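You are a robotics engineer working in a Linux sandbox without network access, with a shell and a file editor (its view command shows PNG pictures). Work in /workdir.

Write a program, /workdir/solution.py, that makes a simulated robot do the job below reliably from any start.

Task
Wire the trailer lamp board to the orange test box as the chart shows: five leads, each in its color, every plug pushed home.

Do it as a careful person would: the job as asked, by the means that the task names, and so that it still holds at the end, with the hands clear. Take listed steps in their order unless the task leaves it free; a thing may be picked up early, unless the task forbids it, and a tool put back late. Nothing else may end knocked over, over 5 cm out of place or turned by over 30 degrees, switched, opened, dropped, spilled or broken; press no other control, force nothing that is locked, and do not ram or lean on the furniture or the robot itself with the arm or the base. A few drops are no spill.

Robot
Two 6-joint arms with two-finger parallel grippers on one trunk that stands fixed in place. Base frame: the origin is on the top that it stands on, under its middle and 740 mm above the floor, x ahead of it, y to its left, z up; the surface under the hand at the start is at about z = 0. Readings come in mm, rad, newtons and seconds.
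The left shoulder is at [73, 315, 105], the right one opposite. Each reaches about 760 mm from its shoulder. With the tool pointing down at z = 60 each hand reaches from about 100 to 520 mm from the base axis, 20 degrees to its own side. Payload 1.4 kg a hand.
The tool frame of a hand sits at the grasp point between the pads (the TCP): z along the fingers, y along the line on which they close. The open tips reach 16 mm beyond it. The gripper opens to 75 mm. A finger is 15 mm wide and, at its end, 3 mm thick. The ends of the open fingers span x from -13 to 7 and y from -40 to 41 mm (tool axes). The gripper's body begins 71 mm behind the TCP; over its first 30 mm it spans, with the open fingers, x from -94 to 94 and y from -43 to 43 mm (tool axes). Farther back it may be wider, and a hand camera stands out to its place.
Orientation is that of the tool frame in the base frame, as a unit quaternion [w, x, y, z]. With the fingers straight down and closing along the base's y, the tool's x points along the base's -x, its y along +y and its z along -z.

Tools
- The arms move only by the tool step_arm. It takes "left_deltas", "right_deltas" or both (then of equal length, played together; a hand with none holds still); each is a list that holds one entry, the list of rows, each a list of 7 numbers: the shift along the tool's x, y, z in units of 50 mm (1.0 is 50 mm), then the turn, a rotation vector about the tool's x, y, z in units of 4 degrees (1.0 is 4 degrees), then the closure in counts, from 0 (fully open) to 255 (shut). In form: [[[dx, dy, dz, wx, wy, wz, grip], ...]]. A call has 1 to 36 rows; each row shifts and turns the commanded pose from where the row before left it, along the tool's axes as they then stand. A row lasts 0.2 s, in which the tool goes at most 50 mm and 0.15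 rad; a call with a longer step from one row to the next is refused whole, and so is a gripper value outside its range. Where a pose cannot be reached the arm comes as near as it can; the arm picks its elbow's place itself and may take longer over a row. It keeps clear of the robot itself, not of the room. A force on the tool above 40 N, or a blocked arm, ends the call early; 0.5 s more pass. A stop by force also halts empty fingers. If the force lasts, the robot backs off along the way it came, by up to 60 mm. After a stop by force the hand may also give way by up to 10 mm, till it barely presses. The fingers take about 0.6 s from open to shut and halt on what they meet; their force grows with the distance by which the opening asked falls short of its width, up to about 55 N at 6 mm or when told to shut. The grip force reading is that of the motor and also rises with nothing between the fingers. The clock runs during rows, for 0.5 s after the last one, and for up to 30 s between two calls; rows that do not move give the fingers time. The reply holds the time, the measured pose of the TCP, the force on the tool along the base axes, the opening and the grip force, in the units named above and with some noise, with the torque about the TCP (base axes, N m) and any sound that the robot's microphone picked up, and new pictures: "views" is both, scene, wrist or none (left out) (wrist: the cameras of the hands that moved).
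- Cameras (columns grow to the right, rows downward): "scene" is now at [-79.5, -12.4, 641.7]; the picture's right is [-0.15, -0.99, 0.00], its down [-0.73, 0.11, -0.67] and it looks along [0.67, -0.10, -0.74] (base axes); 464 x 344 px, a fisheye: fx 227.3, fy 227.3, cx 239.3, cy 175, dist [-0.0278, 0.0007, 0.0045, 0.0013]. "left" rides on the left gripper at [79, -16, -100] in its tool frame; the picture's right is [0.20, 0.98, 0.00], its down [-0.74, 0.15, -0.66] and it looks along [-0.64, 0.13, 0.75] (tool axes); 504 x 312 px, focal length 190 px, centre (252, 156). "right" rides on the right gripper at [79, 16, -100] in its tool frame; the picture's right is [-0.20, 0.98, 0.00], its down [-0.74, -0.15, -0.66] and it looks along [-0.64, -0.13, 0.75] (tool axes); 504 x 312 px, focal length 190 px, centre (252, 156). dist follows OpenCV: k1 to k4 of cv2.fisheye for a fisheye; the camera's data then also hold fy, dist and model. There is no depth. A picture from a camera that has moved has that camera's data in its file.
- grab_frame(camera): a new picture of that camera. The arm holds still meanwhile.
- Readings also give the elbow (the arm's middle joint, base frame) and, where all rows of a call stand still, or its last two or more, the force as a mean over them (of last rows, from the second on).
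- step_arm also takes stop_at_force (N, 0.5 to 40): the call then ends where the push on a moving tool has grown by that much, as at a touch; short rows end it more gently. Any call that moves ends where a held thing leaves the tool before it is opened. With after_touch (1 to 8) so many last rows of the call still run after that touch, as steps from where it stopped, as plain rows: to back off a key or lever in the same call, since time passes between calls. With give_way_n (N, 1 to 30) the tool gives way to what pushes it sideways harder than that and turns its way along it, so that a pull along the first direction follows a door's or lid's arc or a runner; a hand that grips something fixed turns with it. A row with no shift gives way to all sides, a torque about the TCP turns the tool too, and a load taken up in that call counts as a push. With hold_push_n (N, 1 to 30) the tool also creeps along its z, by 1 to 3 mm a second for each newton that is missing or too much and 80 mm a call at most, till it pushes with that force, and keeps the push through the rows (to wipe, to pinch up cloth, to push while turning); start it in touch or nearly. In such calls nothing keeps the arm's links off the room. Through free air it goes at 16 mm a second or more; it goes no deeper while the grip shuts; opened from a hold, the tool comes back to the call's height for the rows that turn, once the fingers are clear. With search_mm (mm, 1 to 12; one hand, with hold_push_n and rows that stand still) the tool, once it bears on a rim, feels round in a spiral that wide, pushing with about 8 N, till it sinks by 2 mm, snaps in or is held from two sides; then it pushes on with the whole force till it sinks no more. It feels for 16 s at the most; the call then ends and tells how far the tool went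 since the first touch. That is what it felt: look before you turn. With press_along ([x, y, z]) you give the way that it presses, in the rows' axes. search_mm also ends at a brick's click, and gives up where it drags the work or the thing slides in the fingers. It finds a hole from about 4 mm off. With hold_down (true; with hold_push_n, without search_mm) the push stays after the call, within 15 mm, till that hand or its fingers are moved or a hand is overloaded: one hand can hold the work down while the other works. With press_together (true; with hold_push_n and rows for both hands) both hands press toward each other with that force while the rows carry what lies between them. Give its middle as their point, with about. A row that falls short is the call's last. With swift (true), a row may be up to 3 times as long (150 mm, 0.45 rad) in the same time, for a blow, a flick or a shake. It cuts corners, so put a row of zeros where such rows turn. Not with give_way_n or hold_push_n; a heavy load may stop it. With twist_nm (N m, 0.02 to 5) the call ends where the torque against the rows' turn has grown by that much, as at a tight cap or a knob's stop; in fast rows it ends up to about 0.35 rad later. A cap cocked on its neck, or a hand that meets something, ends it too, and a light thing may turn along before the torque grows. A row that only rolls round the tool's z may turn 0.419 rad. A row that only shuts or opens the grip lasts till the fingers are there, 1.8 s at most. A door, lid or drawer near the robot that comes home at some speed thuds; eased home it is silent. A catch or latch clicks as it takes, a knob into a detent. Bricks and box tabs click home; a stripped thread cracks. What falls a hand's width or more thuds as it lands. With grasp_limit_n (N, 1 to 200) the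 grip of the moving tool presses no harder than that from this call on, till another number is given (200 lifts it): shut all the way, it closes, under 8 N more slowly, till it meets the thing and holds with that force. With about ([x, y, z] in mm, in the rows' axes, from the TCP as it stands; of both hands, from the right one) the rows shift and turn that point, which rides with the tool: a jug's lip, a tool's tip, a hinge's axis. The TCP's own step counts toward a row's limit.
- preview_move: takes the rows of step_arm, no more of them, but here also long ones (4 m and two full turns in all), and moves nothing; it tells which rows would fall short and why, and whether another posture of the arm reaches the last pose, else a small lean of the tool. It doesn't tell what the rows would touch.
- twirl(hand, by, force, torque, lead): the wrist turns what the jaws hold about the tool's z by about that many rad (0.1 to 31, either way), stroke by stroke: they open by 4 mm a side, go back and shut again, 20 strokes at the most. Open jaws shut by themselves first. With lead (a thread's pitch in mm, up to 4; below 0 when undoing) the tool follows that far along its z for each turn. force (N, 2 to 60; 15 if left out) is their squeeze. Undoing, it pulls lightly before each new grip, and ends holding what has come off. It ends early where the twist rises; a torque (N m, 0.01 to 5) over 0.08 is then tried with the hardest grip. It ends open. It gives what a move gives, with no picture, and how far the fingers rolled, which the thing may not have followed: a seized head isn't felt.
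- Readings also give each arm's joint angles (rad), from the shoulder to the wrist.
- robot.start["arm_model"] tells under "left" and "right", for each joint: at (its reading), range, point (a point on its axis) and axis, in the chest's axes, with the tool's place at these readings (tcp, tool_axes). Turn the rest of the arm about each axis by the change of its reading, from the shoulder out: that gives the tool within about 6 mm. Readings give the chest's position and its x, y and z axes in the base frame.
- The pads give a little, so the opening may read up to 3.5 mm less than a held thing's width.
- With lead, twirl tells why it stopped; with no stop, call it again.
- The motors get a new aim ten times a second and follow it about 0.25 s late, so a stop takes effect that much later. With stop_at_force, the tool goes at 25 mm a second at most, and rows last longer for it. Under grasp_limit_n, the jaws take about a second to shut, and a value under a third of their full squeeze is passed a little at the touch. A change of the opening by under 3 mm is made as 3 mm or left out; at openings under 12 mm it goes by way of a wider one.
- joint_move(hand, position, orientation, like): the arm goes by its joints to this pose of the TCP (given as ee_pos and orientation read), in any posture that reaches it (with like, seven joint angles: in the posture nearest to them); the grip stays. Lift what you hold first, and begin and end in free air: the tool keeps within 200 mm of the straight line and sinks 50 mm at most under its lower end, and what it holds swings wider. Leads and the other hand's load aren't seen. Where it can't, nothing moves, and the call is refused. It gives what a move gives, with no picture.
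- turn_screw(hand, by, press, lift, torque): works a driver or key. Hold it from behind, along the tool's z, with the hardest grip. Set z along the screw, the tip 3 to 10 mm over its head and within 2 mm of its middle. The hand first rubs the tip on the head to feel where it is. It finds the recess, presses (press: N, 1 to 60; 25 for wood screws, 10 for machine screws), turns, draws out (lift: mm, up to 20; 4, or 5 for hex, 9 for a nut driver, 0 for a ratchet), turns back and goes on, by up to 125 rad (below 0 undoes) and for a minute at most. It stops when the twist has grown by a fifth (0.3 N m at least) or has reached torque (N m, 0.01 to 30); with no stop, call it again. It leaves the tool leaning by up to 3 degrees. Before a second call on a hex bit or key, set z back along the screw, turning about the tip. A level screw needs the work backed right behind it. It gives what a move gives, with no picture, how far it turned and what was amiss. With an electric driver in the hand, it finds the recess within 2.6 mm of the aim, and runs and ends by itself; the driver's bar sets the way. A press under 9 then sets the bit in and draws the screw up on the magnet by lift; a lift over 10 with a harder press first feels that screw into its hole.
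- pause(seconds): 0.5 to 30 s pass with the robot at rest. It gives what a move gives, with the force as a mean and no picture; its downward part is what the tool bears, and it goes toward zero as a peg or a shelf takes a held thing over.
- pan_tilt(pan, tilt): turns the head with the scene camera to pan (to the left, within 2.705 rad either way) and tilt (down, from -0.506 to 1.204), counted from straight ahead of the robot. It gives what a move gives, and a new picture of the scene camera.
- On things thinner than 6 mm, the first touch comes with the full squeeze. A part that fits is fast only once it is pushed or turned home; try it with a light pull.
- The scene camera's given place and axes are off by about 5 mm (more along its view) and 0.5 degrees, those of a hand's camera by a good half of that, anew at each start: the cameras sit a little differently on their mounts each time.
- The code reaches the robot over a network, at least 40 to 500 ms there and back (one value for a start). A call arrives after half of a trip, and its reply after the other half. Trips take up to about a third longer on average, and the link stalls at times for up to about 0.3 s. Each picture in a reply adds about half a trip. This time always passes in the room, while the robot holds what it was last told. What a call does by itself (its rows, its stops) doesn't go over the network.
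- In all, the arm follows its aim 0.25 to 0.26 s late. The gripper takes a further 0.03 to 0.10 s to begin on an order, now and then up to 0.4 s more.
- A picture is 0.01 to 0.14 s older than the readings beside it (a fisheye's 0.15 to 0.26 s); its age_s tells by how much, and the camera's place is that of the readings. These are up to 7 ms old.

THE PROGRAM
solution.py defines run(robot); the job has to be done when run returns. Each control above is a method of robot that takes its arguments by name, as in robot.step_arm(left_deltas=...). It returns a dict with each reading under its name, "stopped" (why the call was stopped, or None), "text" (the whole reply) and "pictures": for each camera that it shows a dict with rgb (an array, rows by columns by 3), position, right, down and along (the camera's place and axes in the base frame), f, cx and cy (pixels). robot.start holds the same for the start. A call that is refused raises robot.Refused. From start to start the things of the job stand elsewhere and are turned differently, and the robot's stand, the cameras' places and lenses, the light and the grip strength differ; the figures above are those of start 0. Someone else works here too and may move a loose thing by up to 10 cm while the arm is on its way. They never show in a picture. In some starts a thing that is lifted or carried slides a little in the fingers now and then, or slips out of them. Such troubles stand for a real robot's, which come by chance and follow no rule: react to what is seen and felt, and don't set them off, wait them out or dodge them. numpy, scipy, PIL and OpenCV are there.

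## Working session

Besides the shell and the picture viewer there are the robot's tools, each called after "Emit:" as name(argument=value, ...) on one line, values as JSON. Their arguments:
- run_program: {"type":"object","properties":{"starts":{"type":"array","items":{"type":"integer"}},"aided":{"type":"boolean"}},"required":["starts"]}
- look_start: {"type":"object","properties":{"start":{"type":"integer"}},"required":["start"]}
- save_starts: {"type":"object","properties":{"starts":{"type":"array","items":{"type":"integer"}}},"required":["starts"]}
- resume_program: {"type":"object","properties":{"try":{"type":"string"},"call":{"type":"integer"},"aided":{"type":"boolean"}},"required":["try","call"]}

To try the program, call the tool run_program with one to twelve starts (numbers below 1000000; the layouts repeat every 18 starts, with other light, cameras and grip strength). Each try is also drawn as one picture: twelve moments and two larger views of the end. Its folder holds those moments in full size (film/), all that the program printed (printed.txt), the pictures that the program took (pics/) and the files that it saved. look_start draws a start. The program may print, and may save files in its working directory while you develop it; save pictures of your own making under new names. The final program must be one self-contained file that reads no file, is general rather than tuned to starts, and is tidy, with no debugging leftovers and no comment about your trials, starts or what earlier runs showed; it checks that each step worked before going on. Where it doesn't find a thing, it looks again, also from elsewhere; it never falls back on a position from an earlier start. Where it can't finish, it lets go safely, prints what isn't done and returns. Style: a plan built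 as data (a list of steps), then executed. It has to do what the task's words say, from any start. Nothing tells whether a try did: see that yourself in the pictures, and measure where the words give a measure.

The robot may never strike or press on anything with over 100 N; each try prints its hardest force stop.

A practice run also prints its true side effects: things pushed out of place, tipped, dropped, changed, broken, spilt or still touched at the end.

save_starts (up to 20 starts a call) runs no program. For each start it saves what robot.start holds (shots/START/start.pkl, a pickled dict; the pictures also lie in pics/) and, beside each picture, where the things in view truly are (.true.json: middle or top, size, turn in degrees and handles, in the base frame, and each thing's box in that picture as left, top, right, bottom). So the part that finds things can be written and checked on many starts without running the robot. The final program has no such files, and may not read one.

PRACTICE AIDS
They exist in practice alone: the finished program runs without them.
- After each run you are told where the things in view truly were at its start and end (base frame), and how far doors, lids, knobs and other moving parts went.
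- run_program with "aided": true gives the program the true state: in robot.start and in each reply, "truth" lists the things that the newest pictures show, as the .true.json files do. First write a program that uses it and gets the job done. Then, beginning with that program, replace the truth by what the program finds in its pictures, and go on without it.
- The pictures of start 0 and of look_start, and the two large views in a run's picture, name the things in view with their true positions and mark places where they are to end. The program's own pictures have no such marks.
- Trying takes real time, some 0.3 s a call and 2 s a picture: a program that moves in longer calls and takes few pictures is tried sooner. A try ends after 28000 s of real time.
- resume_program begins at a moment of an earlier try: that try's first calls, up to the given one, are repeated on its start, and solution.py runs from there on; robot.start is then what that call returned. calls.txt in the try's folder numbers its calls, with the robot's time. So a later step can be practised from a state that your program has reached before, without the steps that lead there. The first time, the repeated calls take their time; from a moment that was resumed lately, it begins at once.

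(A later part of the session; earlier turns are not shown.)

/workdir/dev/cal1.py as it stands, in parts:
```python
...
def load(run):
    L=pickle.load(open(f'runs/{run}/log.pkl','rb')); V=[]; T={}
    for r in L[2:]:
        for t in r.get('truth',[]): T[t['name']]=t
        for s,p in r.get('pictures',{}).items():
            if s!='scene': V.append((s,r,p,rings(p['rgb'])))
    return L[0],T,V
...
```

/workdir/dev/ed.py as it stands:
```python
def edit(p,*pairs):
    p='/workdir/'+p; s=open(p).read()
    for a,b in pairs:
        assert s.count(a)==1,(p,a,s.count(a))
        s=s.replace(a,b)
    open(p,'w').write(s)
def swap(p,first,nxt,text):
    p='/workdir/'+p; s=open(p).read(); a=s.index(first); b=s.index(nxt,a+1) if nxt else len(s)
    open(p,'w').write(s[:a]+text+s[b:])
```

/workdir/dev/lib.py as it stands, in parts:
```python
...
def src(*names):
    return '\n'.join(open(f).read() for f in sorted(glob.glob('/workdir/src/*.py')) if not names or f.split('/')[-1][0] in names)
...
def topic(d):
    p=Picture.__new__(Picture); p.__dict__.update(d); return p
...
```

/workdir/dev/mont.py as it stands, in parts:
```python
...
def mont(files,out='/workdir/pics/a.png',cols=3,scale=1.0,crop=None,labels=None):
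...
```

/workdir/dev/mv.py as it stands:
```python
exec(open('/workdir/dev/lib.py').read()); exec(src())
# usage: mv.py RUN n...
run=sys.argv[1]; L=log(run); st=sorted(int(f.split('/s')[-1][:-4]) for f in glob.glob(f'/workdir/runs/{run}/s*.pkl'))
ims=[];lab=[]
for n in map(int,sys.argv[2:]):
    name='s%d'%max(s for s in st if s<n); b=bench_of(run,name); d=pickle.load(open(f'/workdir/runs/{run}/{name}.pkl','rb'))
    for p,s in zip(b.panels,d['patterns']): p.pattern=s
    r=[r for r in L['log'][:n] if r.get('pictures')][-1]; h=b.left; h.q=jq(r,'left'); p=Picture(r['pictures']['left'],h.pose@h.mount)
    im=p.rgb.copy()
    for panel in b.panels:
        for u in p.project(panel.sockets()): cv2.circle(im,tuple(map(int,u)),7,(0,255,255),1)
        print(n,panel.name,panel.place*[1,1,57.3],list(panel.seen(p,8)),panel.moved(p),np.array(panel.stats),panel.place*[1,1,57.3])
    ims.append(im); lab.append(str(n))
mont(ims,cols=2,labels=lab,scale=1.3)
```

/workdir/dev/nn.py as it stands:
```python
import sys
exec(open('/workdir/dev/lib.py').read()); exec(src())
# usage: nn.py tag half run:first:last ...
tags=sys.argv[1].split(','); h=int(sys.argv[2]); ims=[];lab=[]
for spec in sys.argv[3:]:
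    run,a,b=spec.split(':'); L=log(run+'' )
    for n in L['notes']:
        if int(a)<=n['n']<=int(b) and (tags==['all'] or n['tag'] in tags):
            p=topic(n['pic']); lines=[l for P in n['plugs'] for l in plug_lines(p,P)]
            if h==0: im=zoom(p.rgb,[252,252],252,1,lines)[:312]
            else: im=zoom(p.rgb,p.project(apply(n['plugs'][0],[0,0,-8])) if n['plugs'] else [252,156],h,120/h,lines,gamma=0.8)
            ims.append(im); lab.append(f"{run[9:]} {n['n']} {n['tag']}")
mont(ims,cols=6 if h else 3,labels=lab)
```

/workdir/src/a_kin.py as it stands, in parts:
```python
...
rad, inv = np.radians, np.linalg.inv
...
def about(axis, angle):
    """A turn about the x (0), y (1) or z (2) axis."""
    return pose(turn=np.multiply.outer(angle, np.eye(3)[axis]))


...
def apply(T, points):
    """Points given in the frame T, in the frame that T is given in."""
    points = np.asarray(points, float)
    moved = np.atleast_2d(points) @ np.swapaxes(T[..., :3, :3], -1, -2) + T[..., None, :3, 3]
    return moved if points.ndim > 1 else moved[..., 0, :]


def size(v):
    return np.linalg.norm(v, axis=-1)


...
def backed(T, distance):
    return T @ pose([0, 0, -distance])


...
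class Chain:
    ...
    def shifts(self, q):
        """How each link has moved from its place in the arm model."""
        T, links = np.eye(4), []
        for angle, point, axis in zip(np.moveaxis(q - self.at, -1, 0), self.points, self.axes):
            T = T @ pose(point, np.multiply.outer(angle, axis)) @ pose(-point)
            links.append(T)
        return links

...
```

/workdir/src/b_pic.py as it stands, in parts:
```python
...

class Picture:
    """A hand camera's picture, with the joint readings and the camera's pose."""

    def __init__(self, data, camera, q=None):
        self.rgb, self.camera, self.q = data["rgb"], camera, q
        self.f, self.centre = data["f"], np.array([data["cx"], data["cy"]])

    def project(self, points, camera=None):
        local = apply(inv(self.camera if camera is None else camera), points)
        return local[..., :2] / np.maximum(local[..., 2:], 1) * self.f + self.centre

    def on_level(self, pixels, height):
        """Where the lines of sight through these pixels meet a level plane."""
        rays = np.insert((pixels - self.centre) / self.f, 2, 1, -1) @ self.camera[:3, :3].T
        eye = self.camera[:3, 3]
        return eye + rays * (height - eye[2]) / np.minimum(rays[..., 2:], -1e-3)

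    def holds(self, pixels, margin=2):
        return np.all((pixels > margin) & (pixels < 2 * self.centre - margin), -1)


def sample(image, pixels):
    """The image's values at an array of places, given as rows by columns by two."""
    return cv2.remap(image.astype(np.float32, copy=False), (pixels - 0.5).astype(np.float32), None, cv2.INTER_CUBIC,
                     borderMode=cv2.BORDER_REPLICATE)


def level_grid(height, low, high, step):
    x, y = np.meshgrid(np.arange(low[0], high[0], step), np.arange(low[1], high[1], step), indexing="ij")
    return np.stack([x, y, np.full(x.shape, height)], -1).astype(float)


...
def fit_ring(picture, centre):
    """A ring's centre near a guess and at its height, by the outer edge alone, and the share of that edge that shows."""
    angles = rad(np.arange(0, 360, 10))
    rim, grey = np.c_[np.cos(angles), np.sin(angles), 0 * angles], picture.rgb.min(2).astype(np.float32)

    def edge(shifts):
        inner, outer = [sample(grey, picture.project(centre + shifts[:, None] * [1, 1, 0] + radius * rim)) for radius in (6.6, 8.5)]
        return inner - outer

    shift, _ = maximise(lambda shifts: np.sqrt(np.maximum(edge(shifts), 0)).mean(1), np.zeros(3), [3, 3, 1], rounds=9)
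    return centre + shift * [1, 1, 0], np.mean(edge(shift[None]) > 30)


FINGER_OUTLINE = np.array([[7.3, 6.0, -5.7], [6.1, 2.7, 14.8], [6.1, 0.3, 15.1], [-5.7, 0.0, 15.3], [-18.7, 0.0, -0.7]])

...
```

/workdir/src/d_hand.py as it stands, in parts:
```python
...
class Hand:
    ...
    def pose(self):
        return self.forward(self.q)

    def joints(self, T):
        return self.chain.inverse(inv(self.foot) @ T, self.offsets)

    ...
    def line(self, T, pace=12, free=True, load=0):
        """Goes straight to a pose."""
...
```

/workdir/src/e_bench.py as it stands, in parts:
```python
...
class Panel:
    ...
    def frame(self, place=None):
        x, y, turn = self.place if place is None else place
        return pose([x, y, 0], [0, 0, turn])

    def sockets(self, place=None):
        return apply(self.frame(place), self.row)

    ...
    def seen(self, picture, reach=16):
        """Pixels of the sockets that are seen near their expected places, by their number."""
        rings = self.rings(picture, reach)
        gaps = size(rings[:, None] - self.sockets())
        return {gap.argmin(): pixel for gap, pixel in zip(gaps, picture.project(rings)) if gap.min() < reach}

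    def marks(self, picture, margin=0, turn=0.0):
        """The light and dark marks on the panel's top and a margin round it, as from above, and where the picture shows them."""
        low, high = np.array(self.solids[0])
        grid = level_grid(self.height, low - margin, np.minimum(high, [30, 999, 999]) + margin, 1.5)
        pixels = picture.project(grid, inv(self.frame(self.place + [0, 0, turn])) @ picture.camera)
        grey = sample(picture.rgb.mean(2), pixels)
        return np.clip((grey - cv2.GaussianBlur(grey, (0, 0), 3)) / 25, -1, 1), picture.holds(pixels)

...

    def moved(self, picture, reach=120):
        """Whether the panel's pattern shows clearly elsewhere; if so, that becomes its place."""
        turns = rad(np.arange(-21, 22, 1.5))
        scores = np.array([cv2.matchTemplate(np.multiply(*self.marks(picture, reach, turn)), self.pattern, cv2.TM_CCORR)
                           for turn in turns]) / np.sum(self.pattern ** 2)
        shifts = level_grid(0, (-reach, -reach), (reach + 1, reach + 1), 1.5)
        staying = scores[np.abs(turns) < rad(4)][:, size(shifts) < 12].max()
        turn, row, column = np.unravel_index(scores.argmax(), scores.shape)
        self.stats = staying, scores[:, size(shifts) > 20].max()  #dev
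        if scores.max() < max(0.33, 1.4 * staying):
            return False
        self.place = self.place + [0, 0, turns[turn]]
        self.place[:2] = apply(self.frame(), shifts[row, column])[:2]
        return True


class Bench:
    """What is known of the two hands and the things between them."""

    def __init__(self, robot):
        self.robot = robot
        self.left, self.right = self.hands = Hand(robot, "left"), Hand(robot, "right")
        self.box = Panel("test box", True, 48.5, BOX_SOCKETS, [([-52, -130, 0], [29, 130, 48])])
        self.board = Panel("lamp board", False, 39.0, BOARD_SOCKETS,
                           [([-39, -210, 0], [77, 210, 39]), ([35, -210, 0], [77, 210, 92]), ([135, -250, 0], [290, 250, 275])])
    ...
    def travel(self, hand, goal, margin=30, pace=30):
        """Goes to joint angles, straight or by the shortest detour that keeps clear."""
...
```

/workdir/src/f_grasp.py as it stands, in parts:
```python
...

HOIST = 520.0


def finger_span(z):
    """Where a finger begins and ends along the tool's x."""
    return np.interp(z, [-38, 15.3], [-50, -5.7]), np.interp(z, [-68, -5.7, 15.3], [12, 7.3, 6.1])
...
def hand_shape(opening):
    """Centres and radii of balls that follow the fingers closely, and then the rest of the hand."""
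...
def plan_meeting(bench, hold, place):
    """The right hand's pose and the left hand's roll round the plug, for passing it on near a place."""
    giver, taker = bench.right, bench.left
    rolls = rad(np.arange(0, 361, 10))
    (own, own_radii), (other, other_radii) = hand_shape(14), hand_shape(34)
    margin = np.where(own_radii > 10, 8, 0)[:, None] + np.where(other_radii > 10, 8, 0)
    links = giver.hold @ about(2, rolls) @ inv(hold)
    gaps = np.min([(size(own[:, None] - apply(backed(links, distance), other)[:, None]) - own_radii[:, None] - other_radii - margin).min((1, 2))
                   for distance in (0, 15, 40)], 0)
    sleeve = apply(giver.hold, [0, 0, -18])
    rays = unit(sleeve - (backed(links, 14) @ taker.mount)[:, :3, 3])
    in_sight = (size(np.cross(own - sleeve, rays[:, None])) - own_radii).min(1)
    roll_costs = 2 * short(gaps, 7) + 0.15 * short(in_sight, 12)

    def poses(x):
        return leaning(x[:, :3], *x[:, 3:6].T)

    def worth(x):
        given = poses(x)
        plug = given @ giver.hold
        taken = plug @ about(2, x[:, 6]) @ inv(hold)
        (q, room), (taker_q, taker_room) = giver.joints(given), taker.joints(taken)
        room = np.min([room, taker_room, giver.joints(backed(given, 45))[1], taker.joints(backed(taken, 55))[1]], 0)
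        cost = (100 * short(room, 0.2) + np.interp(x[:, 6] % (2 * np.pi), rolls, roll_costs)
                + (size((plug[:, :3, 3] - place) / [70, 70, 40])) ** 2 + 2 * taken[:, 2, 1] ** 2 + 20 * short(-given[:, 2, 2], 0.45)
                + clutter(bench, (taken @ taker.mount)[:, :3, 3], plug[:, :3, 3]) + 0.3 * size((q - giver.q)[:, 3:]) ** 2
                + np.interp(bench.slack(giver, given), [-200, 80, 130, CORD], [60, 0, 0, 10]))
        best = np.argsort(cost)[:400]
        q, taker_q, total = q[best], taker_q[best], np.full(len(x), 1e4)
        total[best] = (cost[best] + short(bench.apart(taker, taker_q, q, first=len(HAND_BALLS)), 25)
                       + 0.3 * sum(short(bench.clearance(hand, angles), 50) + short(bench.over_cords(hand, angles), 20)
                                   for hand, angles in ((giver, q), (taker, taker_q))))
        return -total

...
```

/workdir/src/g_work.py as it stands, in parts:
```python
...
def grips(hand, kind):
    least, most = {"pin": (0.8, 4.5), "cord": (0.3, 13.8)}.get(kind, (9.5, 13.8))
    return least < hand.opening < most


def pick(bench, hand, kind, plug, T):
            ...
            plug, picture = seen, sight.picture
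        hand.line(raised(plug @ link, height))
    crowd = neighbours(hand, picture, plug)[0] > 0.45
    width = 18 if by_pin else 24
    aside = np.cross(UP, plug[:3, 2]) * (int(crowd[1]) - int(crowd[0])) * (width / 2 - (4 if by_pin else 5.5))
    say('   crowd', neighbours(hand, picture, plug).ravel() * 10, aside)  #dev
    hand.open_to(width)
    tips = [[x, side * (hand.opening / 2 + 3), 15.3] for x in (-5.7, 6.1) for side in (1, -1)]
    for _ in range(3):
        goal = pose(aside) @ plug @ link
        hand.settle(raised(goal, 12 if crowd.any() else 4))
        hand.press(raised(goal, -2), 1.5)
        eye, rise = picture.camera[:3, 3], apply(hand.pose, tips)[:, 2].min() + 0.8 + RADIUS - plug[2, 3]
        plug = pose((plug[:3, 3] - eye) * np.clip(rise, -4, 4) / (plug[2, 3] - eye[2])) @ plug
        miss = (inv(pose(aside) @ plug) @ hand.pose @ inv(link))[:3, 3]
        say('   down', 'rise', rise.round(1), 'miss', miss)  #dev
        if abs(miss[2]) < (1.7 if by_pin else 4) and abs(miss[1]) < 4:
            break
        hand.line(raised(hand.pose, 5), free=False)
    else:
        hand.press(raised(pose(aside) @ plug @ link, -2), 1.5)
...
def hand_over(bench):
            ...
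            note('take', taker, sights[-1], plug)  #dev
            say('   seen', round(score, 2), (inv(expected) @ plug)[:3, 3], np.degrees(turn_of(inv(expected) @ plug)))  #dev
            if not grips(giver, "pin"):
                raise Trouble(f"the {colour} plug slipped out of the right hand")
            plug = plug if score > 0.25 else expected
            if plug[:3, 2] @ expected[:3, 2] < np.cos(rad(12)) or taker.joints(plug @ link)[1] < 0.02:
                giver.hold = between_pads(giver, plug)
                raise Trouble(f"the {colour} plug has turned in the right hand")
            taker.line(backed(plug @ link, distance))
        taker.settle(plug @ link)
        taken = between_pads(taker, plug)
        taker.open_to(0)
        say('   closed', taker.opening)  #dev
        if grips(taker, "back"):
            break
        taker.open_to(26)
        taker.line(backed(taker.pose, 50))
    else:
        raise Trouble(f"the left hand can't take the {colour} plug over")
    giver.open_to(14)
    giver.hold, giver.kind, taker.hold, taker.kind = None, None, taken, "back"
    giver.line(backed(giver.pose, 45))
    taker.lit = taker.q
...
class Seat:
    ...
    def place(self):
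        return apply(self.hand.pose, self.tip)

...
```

View /workdir/pics/b.png

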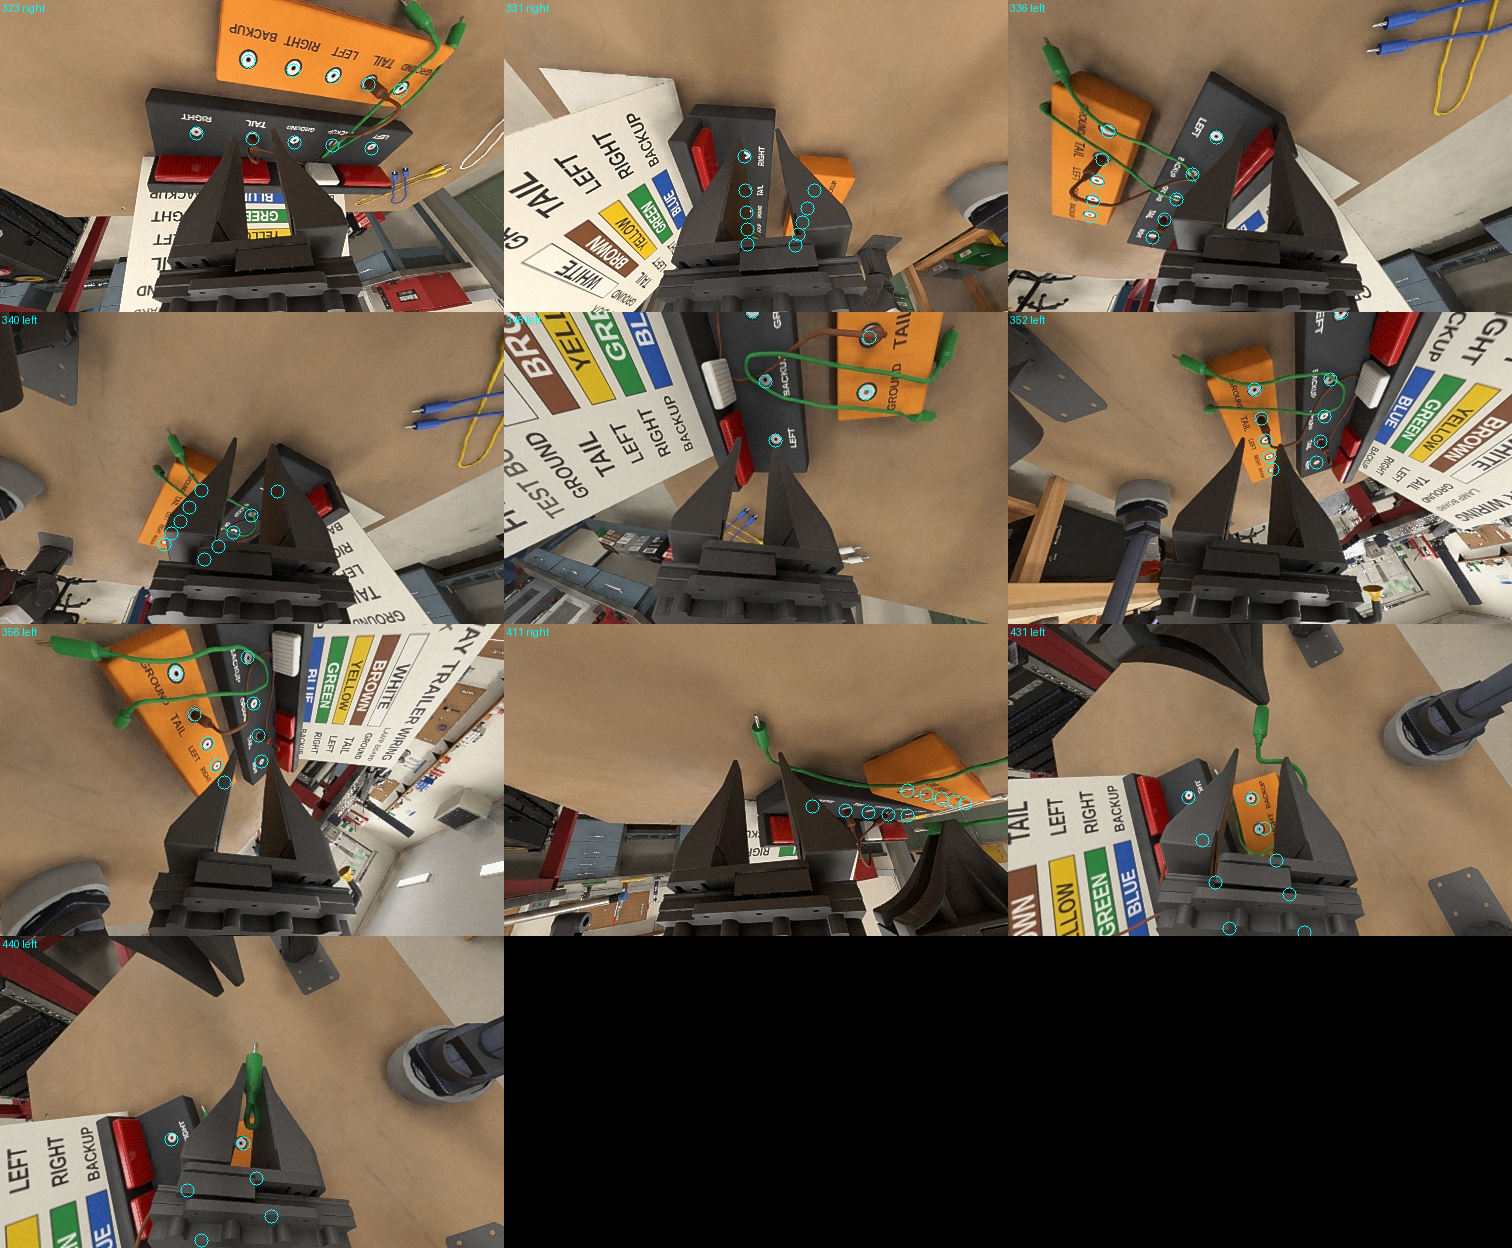

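```bash
cd /workdir; cp -r src old/src_039; cat dev/ed.py; python - <<'E'
exec(open('/workdir/dev/ed.py').read())
edit('src/e_bench.py',
('''        """Whether the panel's pattern shows clearly elsewhere; if so, that becomes its place."""''',
 '''        """Whether the panel's pattern shows clearly elsewhere, and more of its rings than here; if so, that becomes its place."""'''),
('''        self.place = self.place + [0, 0, turns[turn]]
        self.place[:2] = apply(self.frame(), shifts[row, column])[:2]
        return True
''','''        old, rings = self.place, len(self.seen(picture, 8))
        self.place = old + [0, 0, turns[turn]]
        self.place[:2] = apply(self.frame(), shifts[row, column])[:2]
        if len(self.seen(picture, 8)) <= rings:
            self.place = old
        return self.place is not old
'''))
edit('src/b_pic.py',
('''    return centre + shift * [1, 1, 0], np.mean(edge(shift[None]) > 30)''','''    return centre + shift * [1, 1, 0], np.mean(edge(shift[None]) > 30) * (size(shift[:2]) < 7)'''))
E
python dev/mv.py 039_start117 1772 1782; python dev/mv.py 039_start119 865; python dev/mv.py 037_start49 467; python dev/mv.py 037_start36 522
python - <<'E'
import re,glob,collections
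rows=[]
for d in sorted(glob.glob('/workdir/runs/03[6-9]_start*')):
    try: t=open(d+'/out.txt').read()
    except: continue
    parts=re.split(r'(?=\[\d+\] STEP )',t)
    for i,p in enumerate(parts):
        if 'hand_over' in p.split('\n')[0] and 'hold left' in p:
            op=re.findall(r'closed ([\d.]+)',p); h=re.search(r'hold left score ([\d.]+) off \[(.*?)\] angle \[(.*?)\] ([\d.]+)',p)
            nxt=next((q for q in parts[i+1:] if 'insert' in q.split('\n')[0]),'')
            rows.append((float(op[-1]),float(h[4]),d[14:],p.split('\n')[0][:50],h[1],h[3],'TROUBLE' in nxt,nxt.count('sunk')))
print(collections.Counter(r[0] for r in rows).most_common())
for r in sorted(rows):
    if r[0]>12.05 or r[0]<11.3 or r[6] or r[7]>9: print(r)
E
```

```text
def edit(p,*pairs):
    p='/workdir/'+p; s=open(p).read()
    for a,b in pairs:
        assert s.count(a)==1,(p,a,s.count(a))
        s=s.replace(a,b)
    open(p,'w').write(s)
def swap(p,first,nxt,text):
    p='/workdir/'+p; s=open(p).read(); a=s.index(first); b=s.index(nxt,a+1) if nxt else len(s)
    open(p,'w').write(s[:a]+text+s[b:])
1772 test box [289.63 141.75   0.03] [] False [0.   0.09] [289.63 141.75   0.03]
1772 lamp board [408.31 143.34  -0.86] [np.int64(0)] False [0.16 0.33] [408.31 143.34  -0.86]
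1782 test box [289.63 141.75   0.03] [] False [0.   0.08] [289.63 141.75   0.03]
1782 lamp board [509.61  68.28  18.64] [] False [0.09 0.44] [509.61  68.28  18.64]
865 test box [280.09  87.61  -0.07] [] True [0.06 0.51] [306.87 130.31   4.43]
865 lamp board [393.16  95.85  -0.39] [np.int64(1)] False [0.71 0.35] [393.16  95.85  -0.39]
467 test box [281.76  88.76   0.09] [np.int64(4)] True [0.19 0.35] [296.99  90.2   -5.91]
467 lamp board [391.67  88.94   0.09] [np.int64(2), np.int64(1)] False [0.59 0.29] [391.67  88.94   0.09]
522 test box [232.91  42.92  -0.08] [] True [0.06 0.54] [250.21  18.68 -13.58]
522 lamp board [350.37  40.47   1.  ] [np.int64(1), np.int64(2), np.int64(3), np.int64(4)] False [0.7  0.36] [350.37  40.47   1.  ]
[(11.6, 89), (11.7, 76), (11.8, 75), (11.5, 53), (11.9, 34), (11.4, 17), (12.0, 9), (12.2, 6), (12.4, 3), (12.5, 2), (13.0, 1), (12.3, 1), (12.9, 1)]
(11.5, 11.5, '037_start49', "[427] STEP green (None, 'pin', 0) hand_over 997", '0.69', '24.6 24.5', True, 0)
(11.6, 11.6, '037_start36', "[2355] STEP blue (None, 'pin', 0) hand_over 5461", '0.65', '24.2 23.9', True, 0)
(11.6, 11.6, '037_start36', "[478] STEP green (None, 'pin', 0) hand_over 1285", '0.55', '24.1 24.1', True, 0)
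(11.6, 11.6, '037_start44', "[386] STEP green (None, 'pin', 1) hand_over 871", '0.77', '25.3 25.2', True, 21)
(11.6, 11.6, '037_start53', "[950] STEP yellow (None, 'pin', 0) hand_over 2282", '0.63', '24.8 25.1', True, 2)
(11.6, 11.6, '039_start117', "[2684] STEP yellow (None, 'pin', 1) hand_over 6147", '0.25', '25.3 25. ', True, 11)
(11.6, 11.6, '039_start117', "[2950] STEP yellow (None, 'pin', 1) hand_over 6835", '0.43', '24.7 24.9', True, 23)
(11.6, 11.6, '039_start117', "[3716] STEP yellow (None, 'pin', 1) hand_over 8841", '0.28', '25.2 25.3', True, 0)
(11.6, 11.6, '039_start119', "[812] STEP blue (None, 'pin', 0) hand_over 2153", '0.56', '25. 25.', True, 0)
(11.7, 11.7, '038_start106', "[454] STEP blue (None, 'pin', 1) hand_over 1206", '0.61', '25.  24.9', True, 2)
(11.7, 11.7, '038_start110', "[795] STEP blue (None, 'pin', 1) hand_over 2338", '0.5', '24.3 24.3', True, 21)
(11.8, 11.7, '039_start125', "[581] STEP white (None, 'pin', 0) hand_over 1666", '0.44', '24.3 24.4', True, 0)
(11.8, 11.8, '039_start116', "[235] STEP brown (None, 'pin', 1) hand_over 640", '0.62', '25.2 24.8', True, 21)
(11.9, 11.5, '038_start105', "[306] STEP brown (None, 'pin', 1) hand_over 739", '0.49', '25.  24.9', True, 17)
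(11.9, 11.6, '039_start117', "[3837] STEP yellow (None, 'pin', 1) hand_over 9145", '0.47', '25.3 25.7', True, 0)
(11.9, 11.9, '038_start104', "[639] STEP yellow (None, 'pin', 1) hand_over 1800", '0.35', '25.6 25.6', True, 3)
(11.9, 11.9, '039_start117', "[1748] STEP yellow (None, 'pin', 1) hand_over 4137", '0.37', '24.2 24.1', True, 0)
(11.9, 11.9, '039_start117', "[1874] STEP yellow (None, 'pin', 1) hand_over 4475", '0.43', '25.  24.4', True, 22)
(11.9, 11.9, '039_start117', "[2283] STEP yellow (None, 'pin', 1) hand_over 5314", '0.46', '25.1 24.1', True, 22)
(12.2, 11.8, '038_start101', "[835] STEP blue (None, 'pin', 1) hand_over 2495", '0.66', '24.9 24.8', False, 2)
(12.2, 11.8, '039_start120', "[604] STEP yellow (None, 'pin', 1) hand_over 1648", '0.44', '24.2 24.1', False, 2)
(12.2, 11.9, '037_start36', "[1635] STEP yellow (None, 'pin', 0) hand_over 3737", '0.07', '24.8 25. ', False, 3)
(12.2, 11.9, '038_start103', "[828] STEP blue (None, 'pin', 1) hand_over 2387", '0.6', '25.  24.7', False, 2)
(12.2, 12.2, '037_start36', "[872] STEP white (None, 'pin', 0) hand_over 2268", '0.46', '25.9 26.1', True, 14)
(12.2, 12.2, '039_start113', "[750] STEP blue (None, 'pin', 1) hand_over 2231", '0.47', '24.8 25.1', False, 2)
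(12.3, 12.5, '038_start100', "[729] STEP yellow (None, 'pin', 0) hand_over 1961", '0.59', '25.1 25.8', False, 9)
(12.4, 11.9, '039_start117', "[1496] STEP blue (None, 'pin', 1) hand_over 3567", '0.46', '25.7 25.5', True, 1)
(12.4, 12.2, '039_start117', "[1044] STEP blue (None, 'pin', 0) hand_over 2722", '0.34', '25.  24.7', True, 21)
(12.4, 12.7, '039_start117', "[615] STEP blue (None, 'pin', 1) hand_over 1683", '0.42', '25.3 25.3', True, 3)
(12.5, 11.8, '039_start114', "[599] STEP yellow (None, 'pin', 1) hand_over 1579", '0.4', '24.7 24.5', False, 2)
(12.5, 11.9, '038_start111', "[829] STEP white (None, 'pin', 1) hand_over 1979", '0.33', '25.  24.7', False, 2)
(12.9, 11.9, '038_start111', "[446] STEP white (None, 'pin', 1) hand_over 1148", '0.41', '24.8 24.7', True, 17)
(13.0, 12.7, '037_start36', "[1865] STEP blue (None, 'pin', 0) hand_over 4415", '0.27', '25.2 25.6', True, 6)
```

```bash
cd /workdir; python dev/nn.py take,hold 60 038_start111:446:470 039_start117:615:632 038_start105:306:319 039_start114:599:618 039_start117:1496:1515 038_start111:829:848 039_start117:1044:1062 039_start120:604:622 038_start100:729:748 039_start113:750:766
```

```text
(no output)
```

View /workdir/pics/a.png

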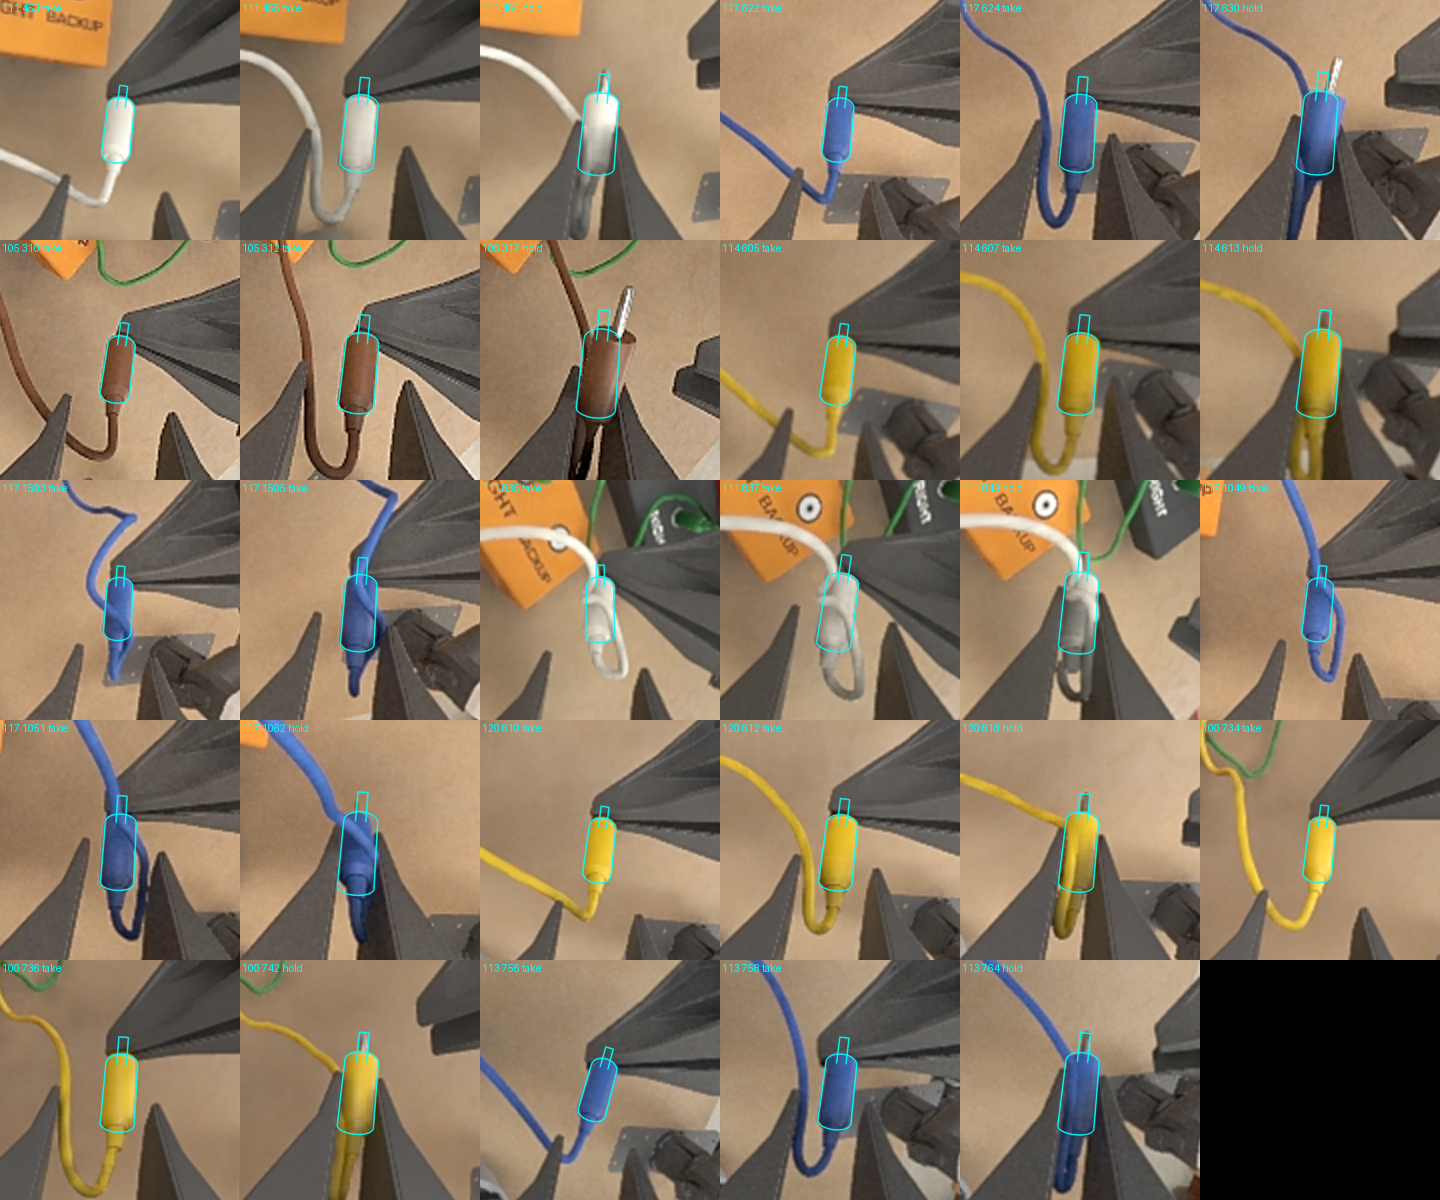

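```bash
cd /workdir; cat dev/k2.py; python - <<'E'
exec(open('/workdir/dev/ed.py').read())
edit('src/f_grasp.py',
('''HOIST = 520.0
''','''HOIST = 520.0

# A hand's way to a plug that it takes from the back: from the camera's side, so that the fingers' backs push the cord away.
APPROACH = pose([[12, 0, -50], [18, 0, -8], [0, 0, 0]])
'''),
('''    gaps = np.min([(size(own[:, None] - apply(backed(links, distance), other)[:, None]) - own_radii[:, None] - other_radii - margin).min((1, 2))
                   for distance in (0, 15, 40)], 0)''','''    gaps = np.min([(size(own[:, None] - apply(links @ offset, other)[:, None]) - own_radii[:, None] - other_radii - margin).min((1, 2))
                   for offset in APPROACH], 0)'''),
('''(backed(links, 14) @ taker.mount)''','''(links @ APPROACH[1] @ taker.mount)'''),
('''        room = np.min([room, taker_room, giver.joints(backed(given, 45))[1], taker.joints(backed(taken, 55))[1]], 0)''',
 '''        room = np.min([room, taker_room, giver.joints(backed(given, 45))[1], taker.joints(taken @ APPROACH[0])[1]], 0)'''),
('''hand_shape(14), hand_shape(34)''','''hand_shape(14), hand_shape(30)'''))
edit('src/g_work.py',
('''    for _ in range(3):
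        sights = []
        bench.travel(taker, taker.joints(backed(giver.pose @ giver.hold @ link, 50))[0])
        for distance in (12, 0):
''','''    for thickest in (12.25, 12.25, 14):
        sights = []
        bench.travel(taker, taker.joints(giver.pose @ giver.hold @ link @ APPROACH[0])[0])
        for offset in APPROACH[1:]:
'''),
('''            taker.line(backed(plug @ link, distance))''','''            taker.line(plug @ link @ offset)'''),
('''        if grips(taker, "back"):
            break''','''        if grips(taker, "back") and taker.opening < thickest:
            break'''))
edit('src/b_pic.py',
('''FINGER_OUTLINE =''','''def cord_over_ring(pictures, centre):
    """The level direction toward a cord that all pictures show lying over a ring, where it spoils the ring's roundness; or None."""
    angles, radii = rad(np.arange(0, 360, 6)), np.arange(3, 14.1, 1)
    rim = np.c_[np.cos(angles), np.sin(angles), 0 * angles]
    grid = radii[:, None, None] * rim
    colours = np.array([sample(picture.rgb, picture.project(centre + grid)) for picture in pictures])
    odd = np.clip(size(colours - np.median(colours, 2, keepdims=True)) / 30 - 0.5, 0, 1).min(0)
    lines = np.abs((grid @ rim.T)[..., None] - np.arange(7)) < 1.6
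    scores = np.tensordot(odd, lines, 2) / lines.sum((0, 1))
    STORE['odd'] = scores.max(), scores.max(0).argmax()  #dev
    return rim[scores.max(1).argmax()] if scores.max() > 0.5 else None


FINGER_OUTLINE ='''))
E
python dev/cs.py; cat > dev/cs3.py <<'E'
exec(open('/workdir/dev/lib.py').read()); exec(src()); STORE={}
H=[h for h in pickle.load(open('/workdir/pics/hovers.pkl','rb')) if not(h['run']=='039_start117' and h['n']>1770)]
def top(p,s,h=24,st=0.4):
    g=level_grid(s[2],s-h,s+h,st)[::-1,::-1]; return np.clip(sample(p.rgb,p.project(g)),0,255).astype(np.uint8)
for h in H:
    P=[topic(x[0]) for x in h['pics']]; s=h['pics'][-1][1]
    for p,x in zip(P,h['pics']): p.camera=pose(s-x[1])@p.camera
    h['P']=P; h['w']=cord_over_ring(P[1:],s); h['f'],h['d']=STORE['odd']
H.sort(key=lambda h:-h['f']); print(np.array([h['f'] for h in H[:60]]))
ims=[];lab=[]
for h in H[:36]:
    for k in (0,1,2):
        im=top(h['P'][k],h['pics'][-1][1]).copy()
        if k==2 and h['w'] is not None: cv2.line(im,(60,60),(int(60-40*h['w'][1]),int(60-40*h['w'][0])),(255,0,255),1)
        ims.append(im); lab.append([f"{h['run'][:3]}_{h['run'][9:]} {h['n']}",f"{h['colour']} {h['eased']}",f"{h['f']:.2f} d{h['d']} t{h['touches']}"][k])
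mont(ims,cols=12,labels=lab)
E
python dev/cs3.py
```

```text
def run(robot):
    try:
        b = resumed(robot, '027_start19', 's523')
        execute(b, [('yellow', IDLE, fetch_lead)])
        execute(b, [('yellow', IDLE, take_lead)])
    except Exception: print(traceback.format_exc())
    finally: dump()
385
[0.98 0.97 0.93 0.92 0.92 0.89 0.89 0.87 0.87 0.86 0.84 0.81 0.81 0.8  0.79 0.76 0.75 0.75 0.73 0.72 0.7  0.69 0.68 0.67 0.65 0.65 0.64 0.64 0.63 0.62 0.61 0.6  0.6  0.59 0.59 0.58 0.56 0.56 0.56
 0.54 0.54 0.53 0.51 0.46 0.43 0.42 0.4  0.38 0.36 0.35 0.34 0.33 0.33 0.32 0.31 0.31 0.31 0.31 0.3  0.3 ]
```

View /workdir/pics/a.png

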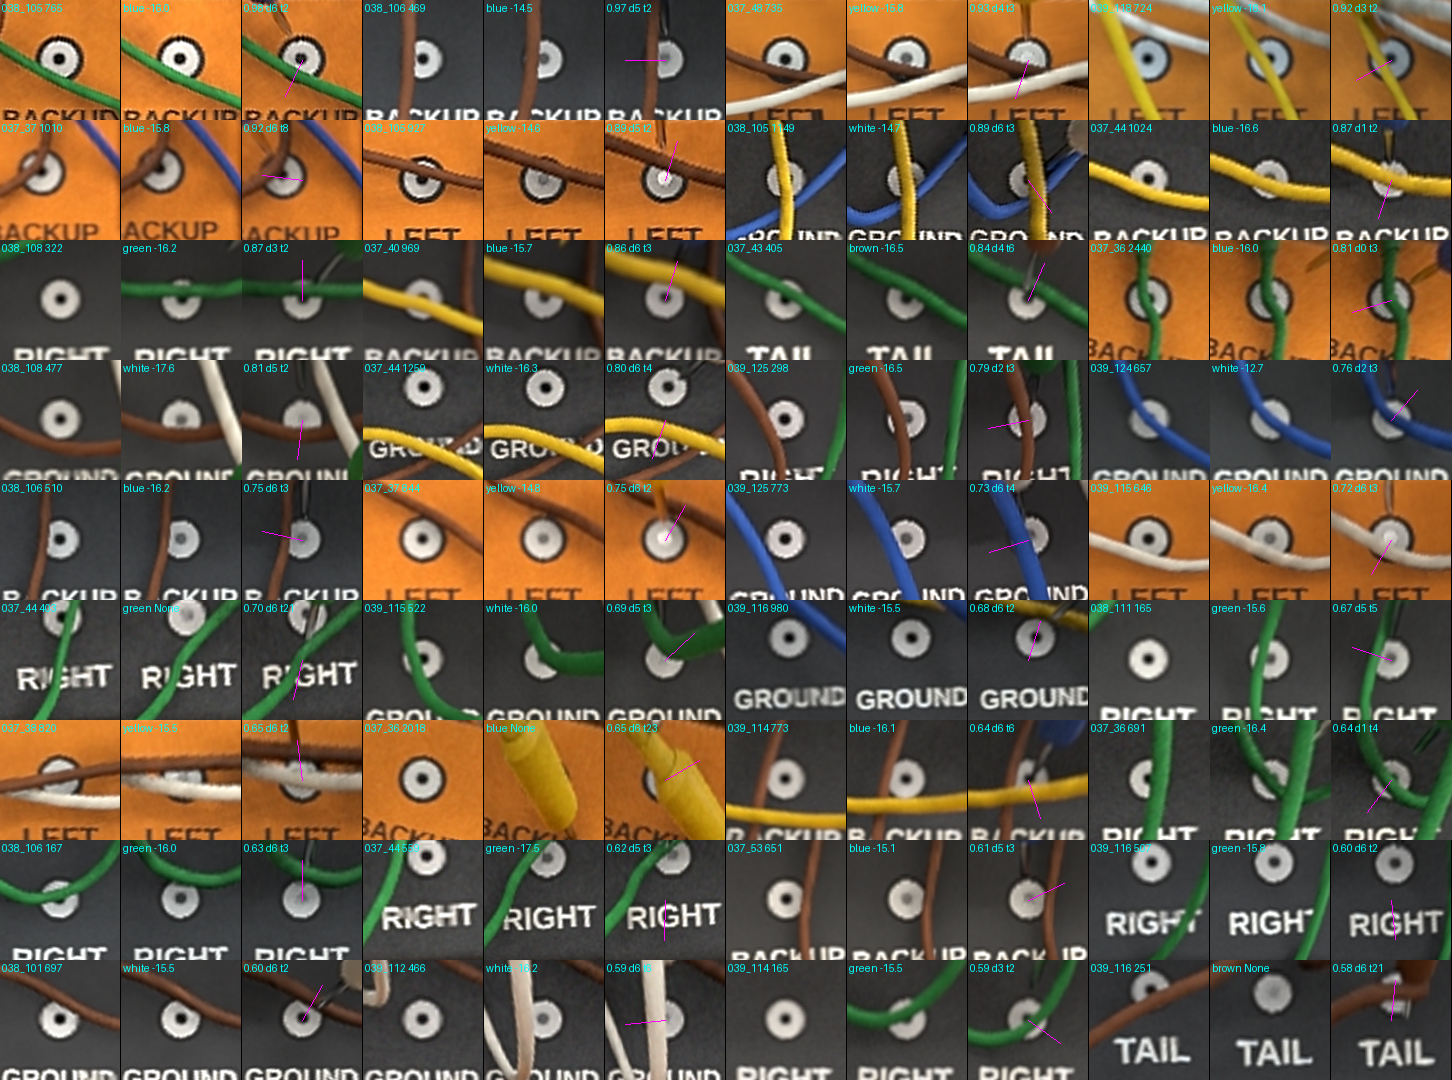

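```bash
cd /workdir; python - <<'E'
exec(open('/workdir/dev/ed.py').read())
swap('src/e_bench.py','    def moved(self','class Bench:','''    def moved(self, picture, reach=120):
        """Whether the panel's pattern shows elsewhere, and more of its rings there than here; if so, that becomes its place."""
        turns = rad(np.arange(-21, 22, 1.5))
        scores = np.array([cv2.matchTemplate(np.multiply(*self.marks(picture, reach, turn)), self.pattern, cv2.TM_CCORR)
                           for turn in turns]) / np.sum(self.pattern ** 2)
        turn, row, column = np.unravel_index(scores.argmax(), scores.shape)
        old, rings = self.place, len(self.seen(picture, 6))
        self.place = old + [0, 0, turns[turn]]
        self.place[:2] = apply(self.frame(), [1.5 * row - reach, 1.5 * column - reach, 0])[:2]
        self.stats = scores.max(), size(self.sockets() - self.sockets(old)).max(), rings, len(self.seen(picture, 6))  #dev
        if scores.max() < 0.33 or size(self.sockets() - self.sockets(old)).max() < 7 or len(self.seen(picture, 6)) <= rings:
            self.place = old
        return self.place is not old


''')
swap('src/b_pic.py','def cord_over_ring','FINGER_OUTLINE =','''def roundness_faults(picture, centre):
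    """How clearly something spoils the roundness of a ring along straight lines over it: by the side of the centre, and the distance."""
    grid = np.arange(3, 15)[:, None, None] * COMPASS
    colours = sample(picture.rgb, picture.project(centre + grid))
    odd = np.clip(size(colours - np.median(colours, 1, keepdims=True)) / 30 - 0.5, 0, 1)
    lines = np.abs((grid @ COMPASS.T)[..., None] - np.arange(7)) < 1.6
    return np.tensordot(odd, lines, 2) / lines.sum((0, 1))


''')
edit('src/b_pic.py',('''    angles = rad(np.arange(0, 360, 10))
    rim, grey = np.c_[np.cos(angles), np.sin(angles), 0 * angles], picture.rgb.min(2).astype(np.float32)
''','''    grey = picture.rgb.min(2).astype(np.float32)
'''),('radius * rim))','radius * COMPASS))'),
('''class Picture:''','''COMPASS = about(2, rad(np.arange(0, 360, 10)))[:, :3, 0]


class Picture:'''))
E
sed -i 's/^# -* pictures$/&/' src/b_pic.py; head -12 src/b_pic.py
cat > dev/cs3.py <<'E'
exec(open('/workdir/dev/lib.py').read()); exec(src()); STORE={}
H=[h for h in pickle.load(open('/workdir/pics/hovers.pkl','rb')) if not(h['run']=='039_start117' and h['n']>1770) and h['run'] not in('037_start44','039_start116')]
def top(p,s,h=24,st=0.4):
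    g=level_grid(s[2],s-h,s+h,st)[::-1,::-1]; return np.clip(sample(p.rgb,p.project(g)),0,255).astype(np.uint8)
for h in H:
    P=[topic(x[0]) for x in h['pics']]; h['P']=P
    F=np.array([roundness_faults(p,x[1]) for p,x in zip(P,h['pics'])]); f=F.min(0); h['f']=f.max(); h['w']=COMPASS[f.max(1).argmax()]; h['d']=f.max(0).argmax()
H.sort(key=lambda h:-h['f']); print(np.array([h['f'] for h in H[:60]]))
ims=[];lab=[]
for h in H[:28]:
    for k in (0,1,2):
        im=top(h['P'][k],h['pics'][k][1]).copy()
        if k==2: cv2.line(im,(60,60),(int(60-40*h['w'][1]),int(60-40*h['w'][0])),(255,0,255),1)
        ims.append(im); lab.append([f"{h['run'][:3]}_{h['run'][9:]} {h['n']}",f"{h['colour']} {h['eased']}",f"{h['f']:.2f} d{h['d']} t{h['touches']}"][k])
mont(ims,cols=12,labels=lab)
E
python dev/cs3.py
```

```text
# ---------------------------------------------------------------- pictures

COMPASS = about(2, rad(np.arange(0, 360, 10)))[:, :3, 0]


class Picture:
    """A hand camera's picture, with the joint readings and the camera's pose."""

    def __init__(self, data, camera, q=None):
        self.rgb, self.camera, self.q = data["rgb"], camera, q
        self.f, self.centre = data["f"], np.array([data["cx"], data["cy"]])
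[0.97 0.93 0.93 0.92 0.87 0.87 0.85 0.83 0.82 0.81 0.75 0.75 0.74 0.71 0.66 0.65 0.64 0.63 0.63 0.62 0.59 0.58 0.51 0.51 0.49 0.47 0.47 0.46 0.45 0.42 0.41 0.4  0.36 0.36 0.36 0.35 0.35 0.34 0.34
 0.34 0.34 0.33 0.33 0.33 0.33 0.32 0.32 0.32 0.32 0.31 0.31 0.31 0.31 0.31 0.31 0.31 0.3  0.3  0.3  0.3 ]
```

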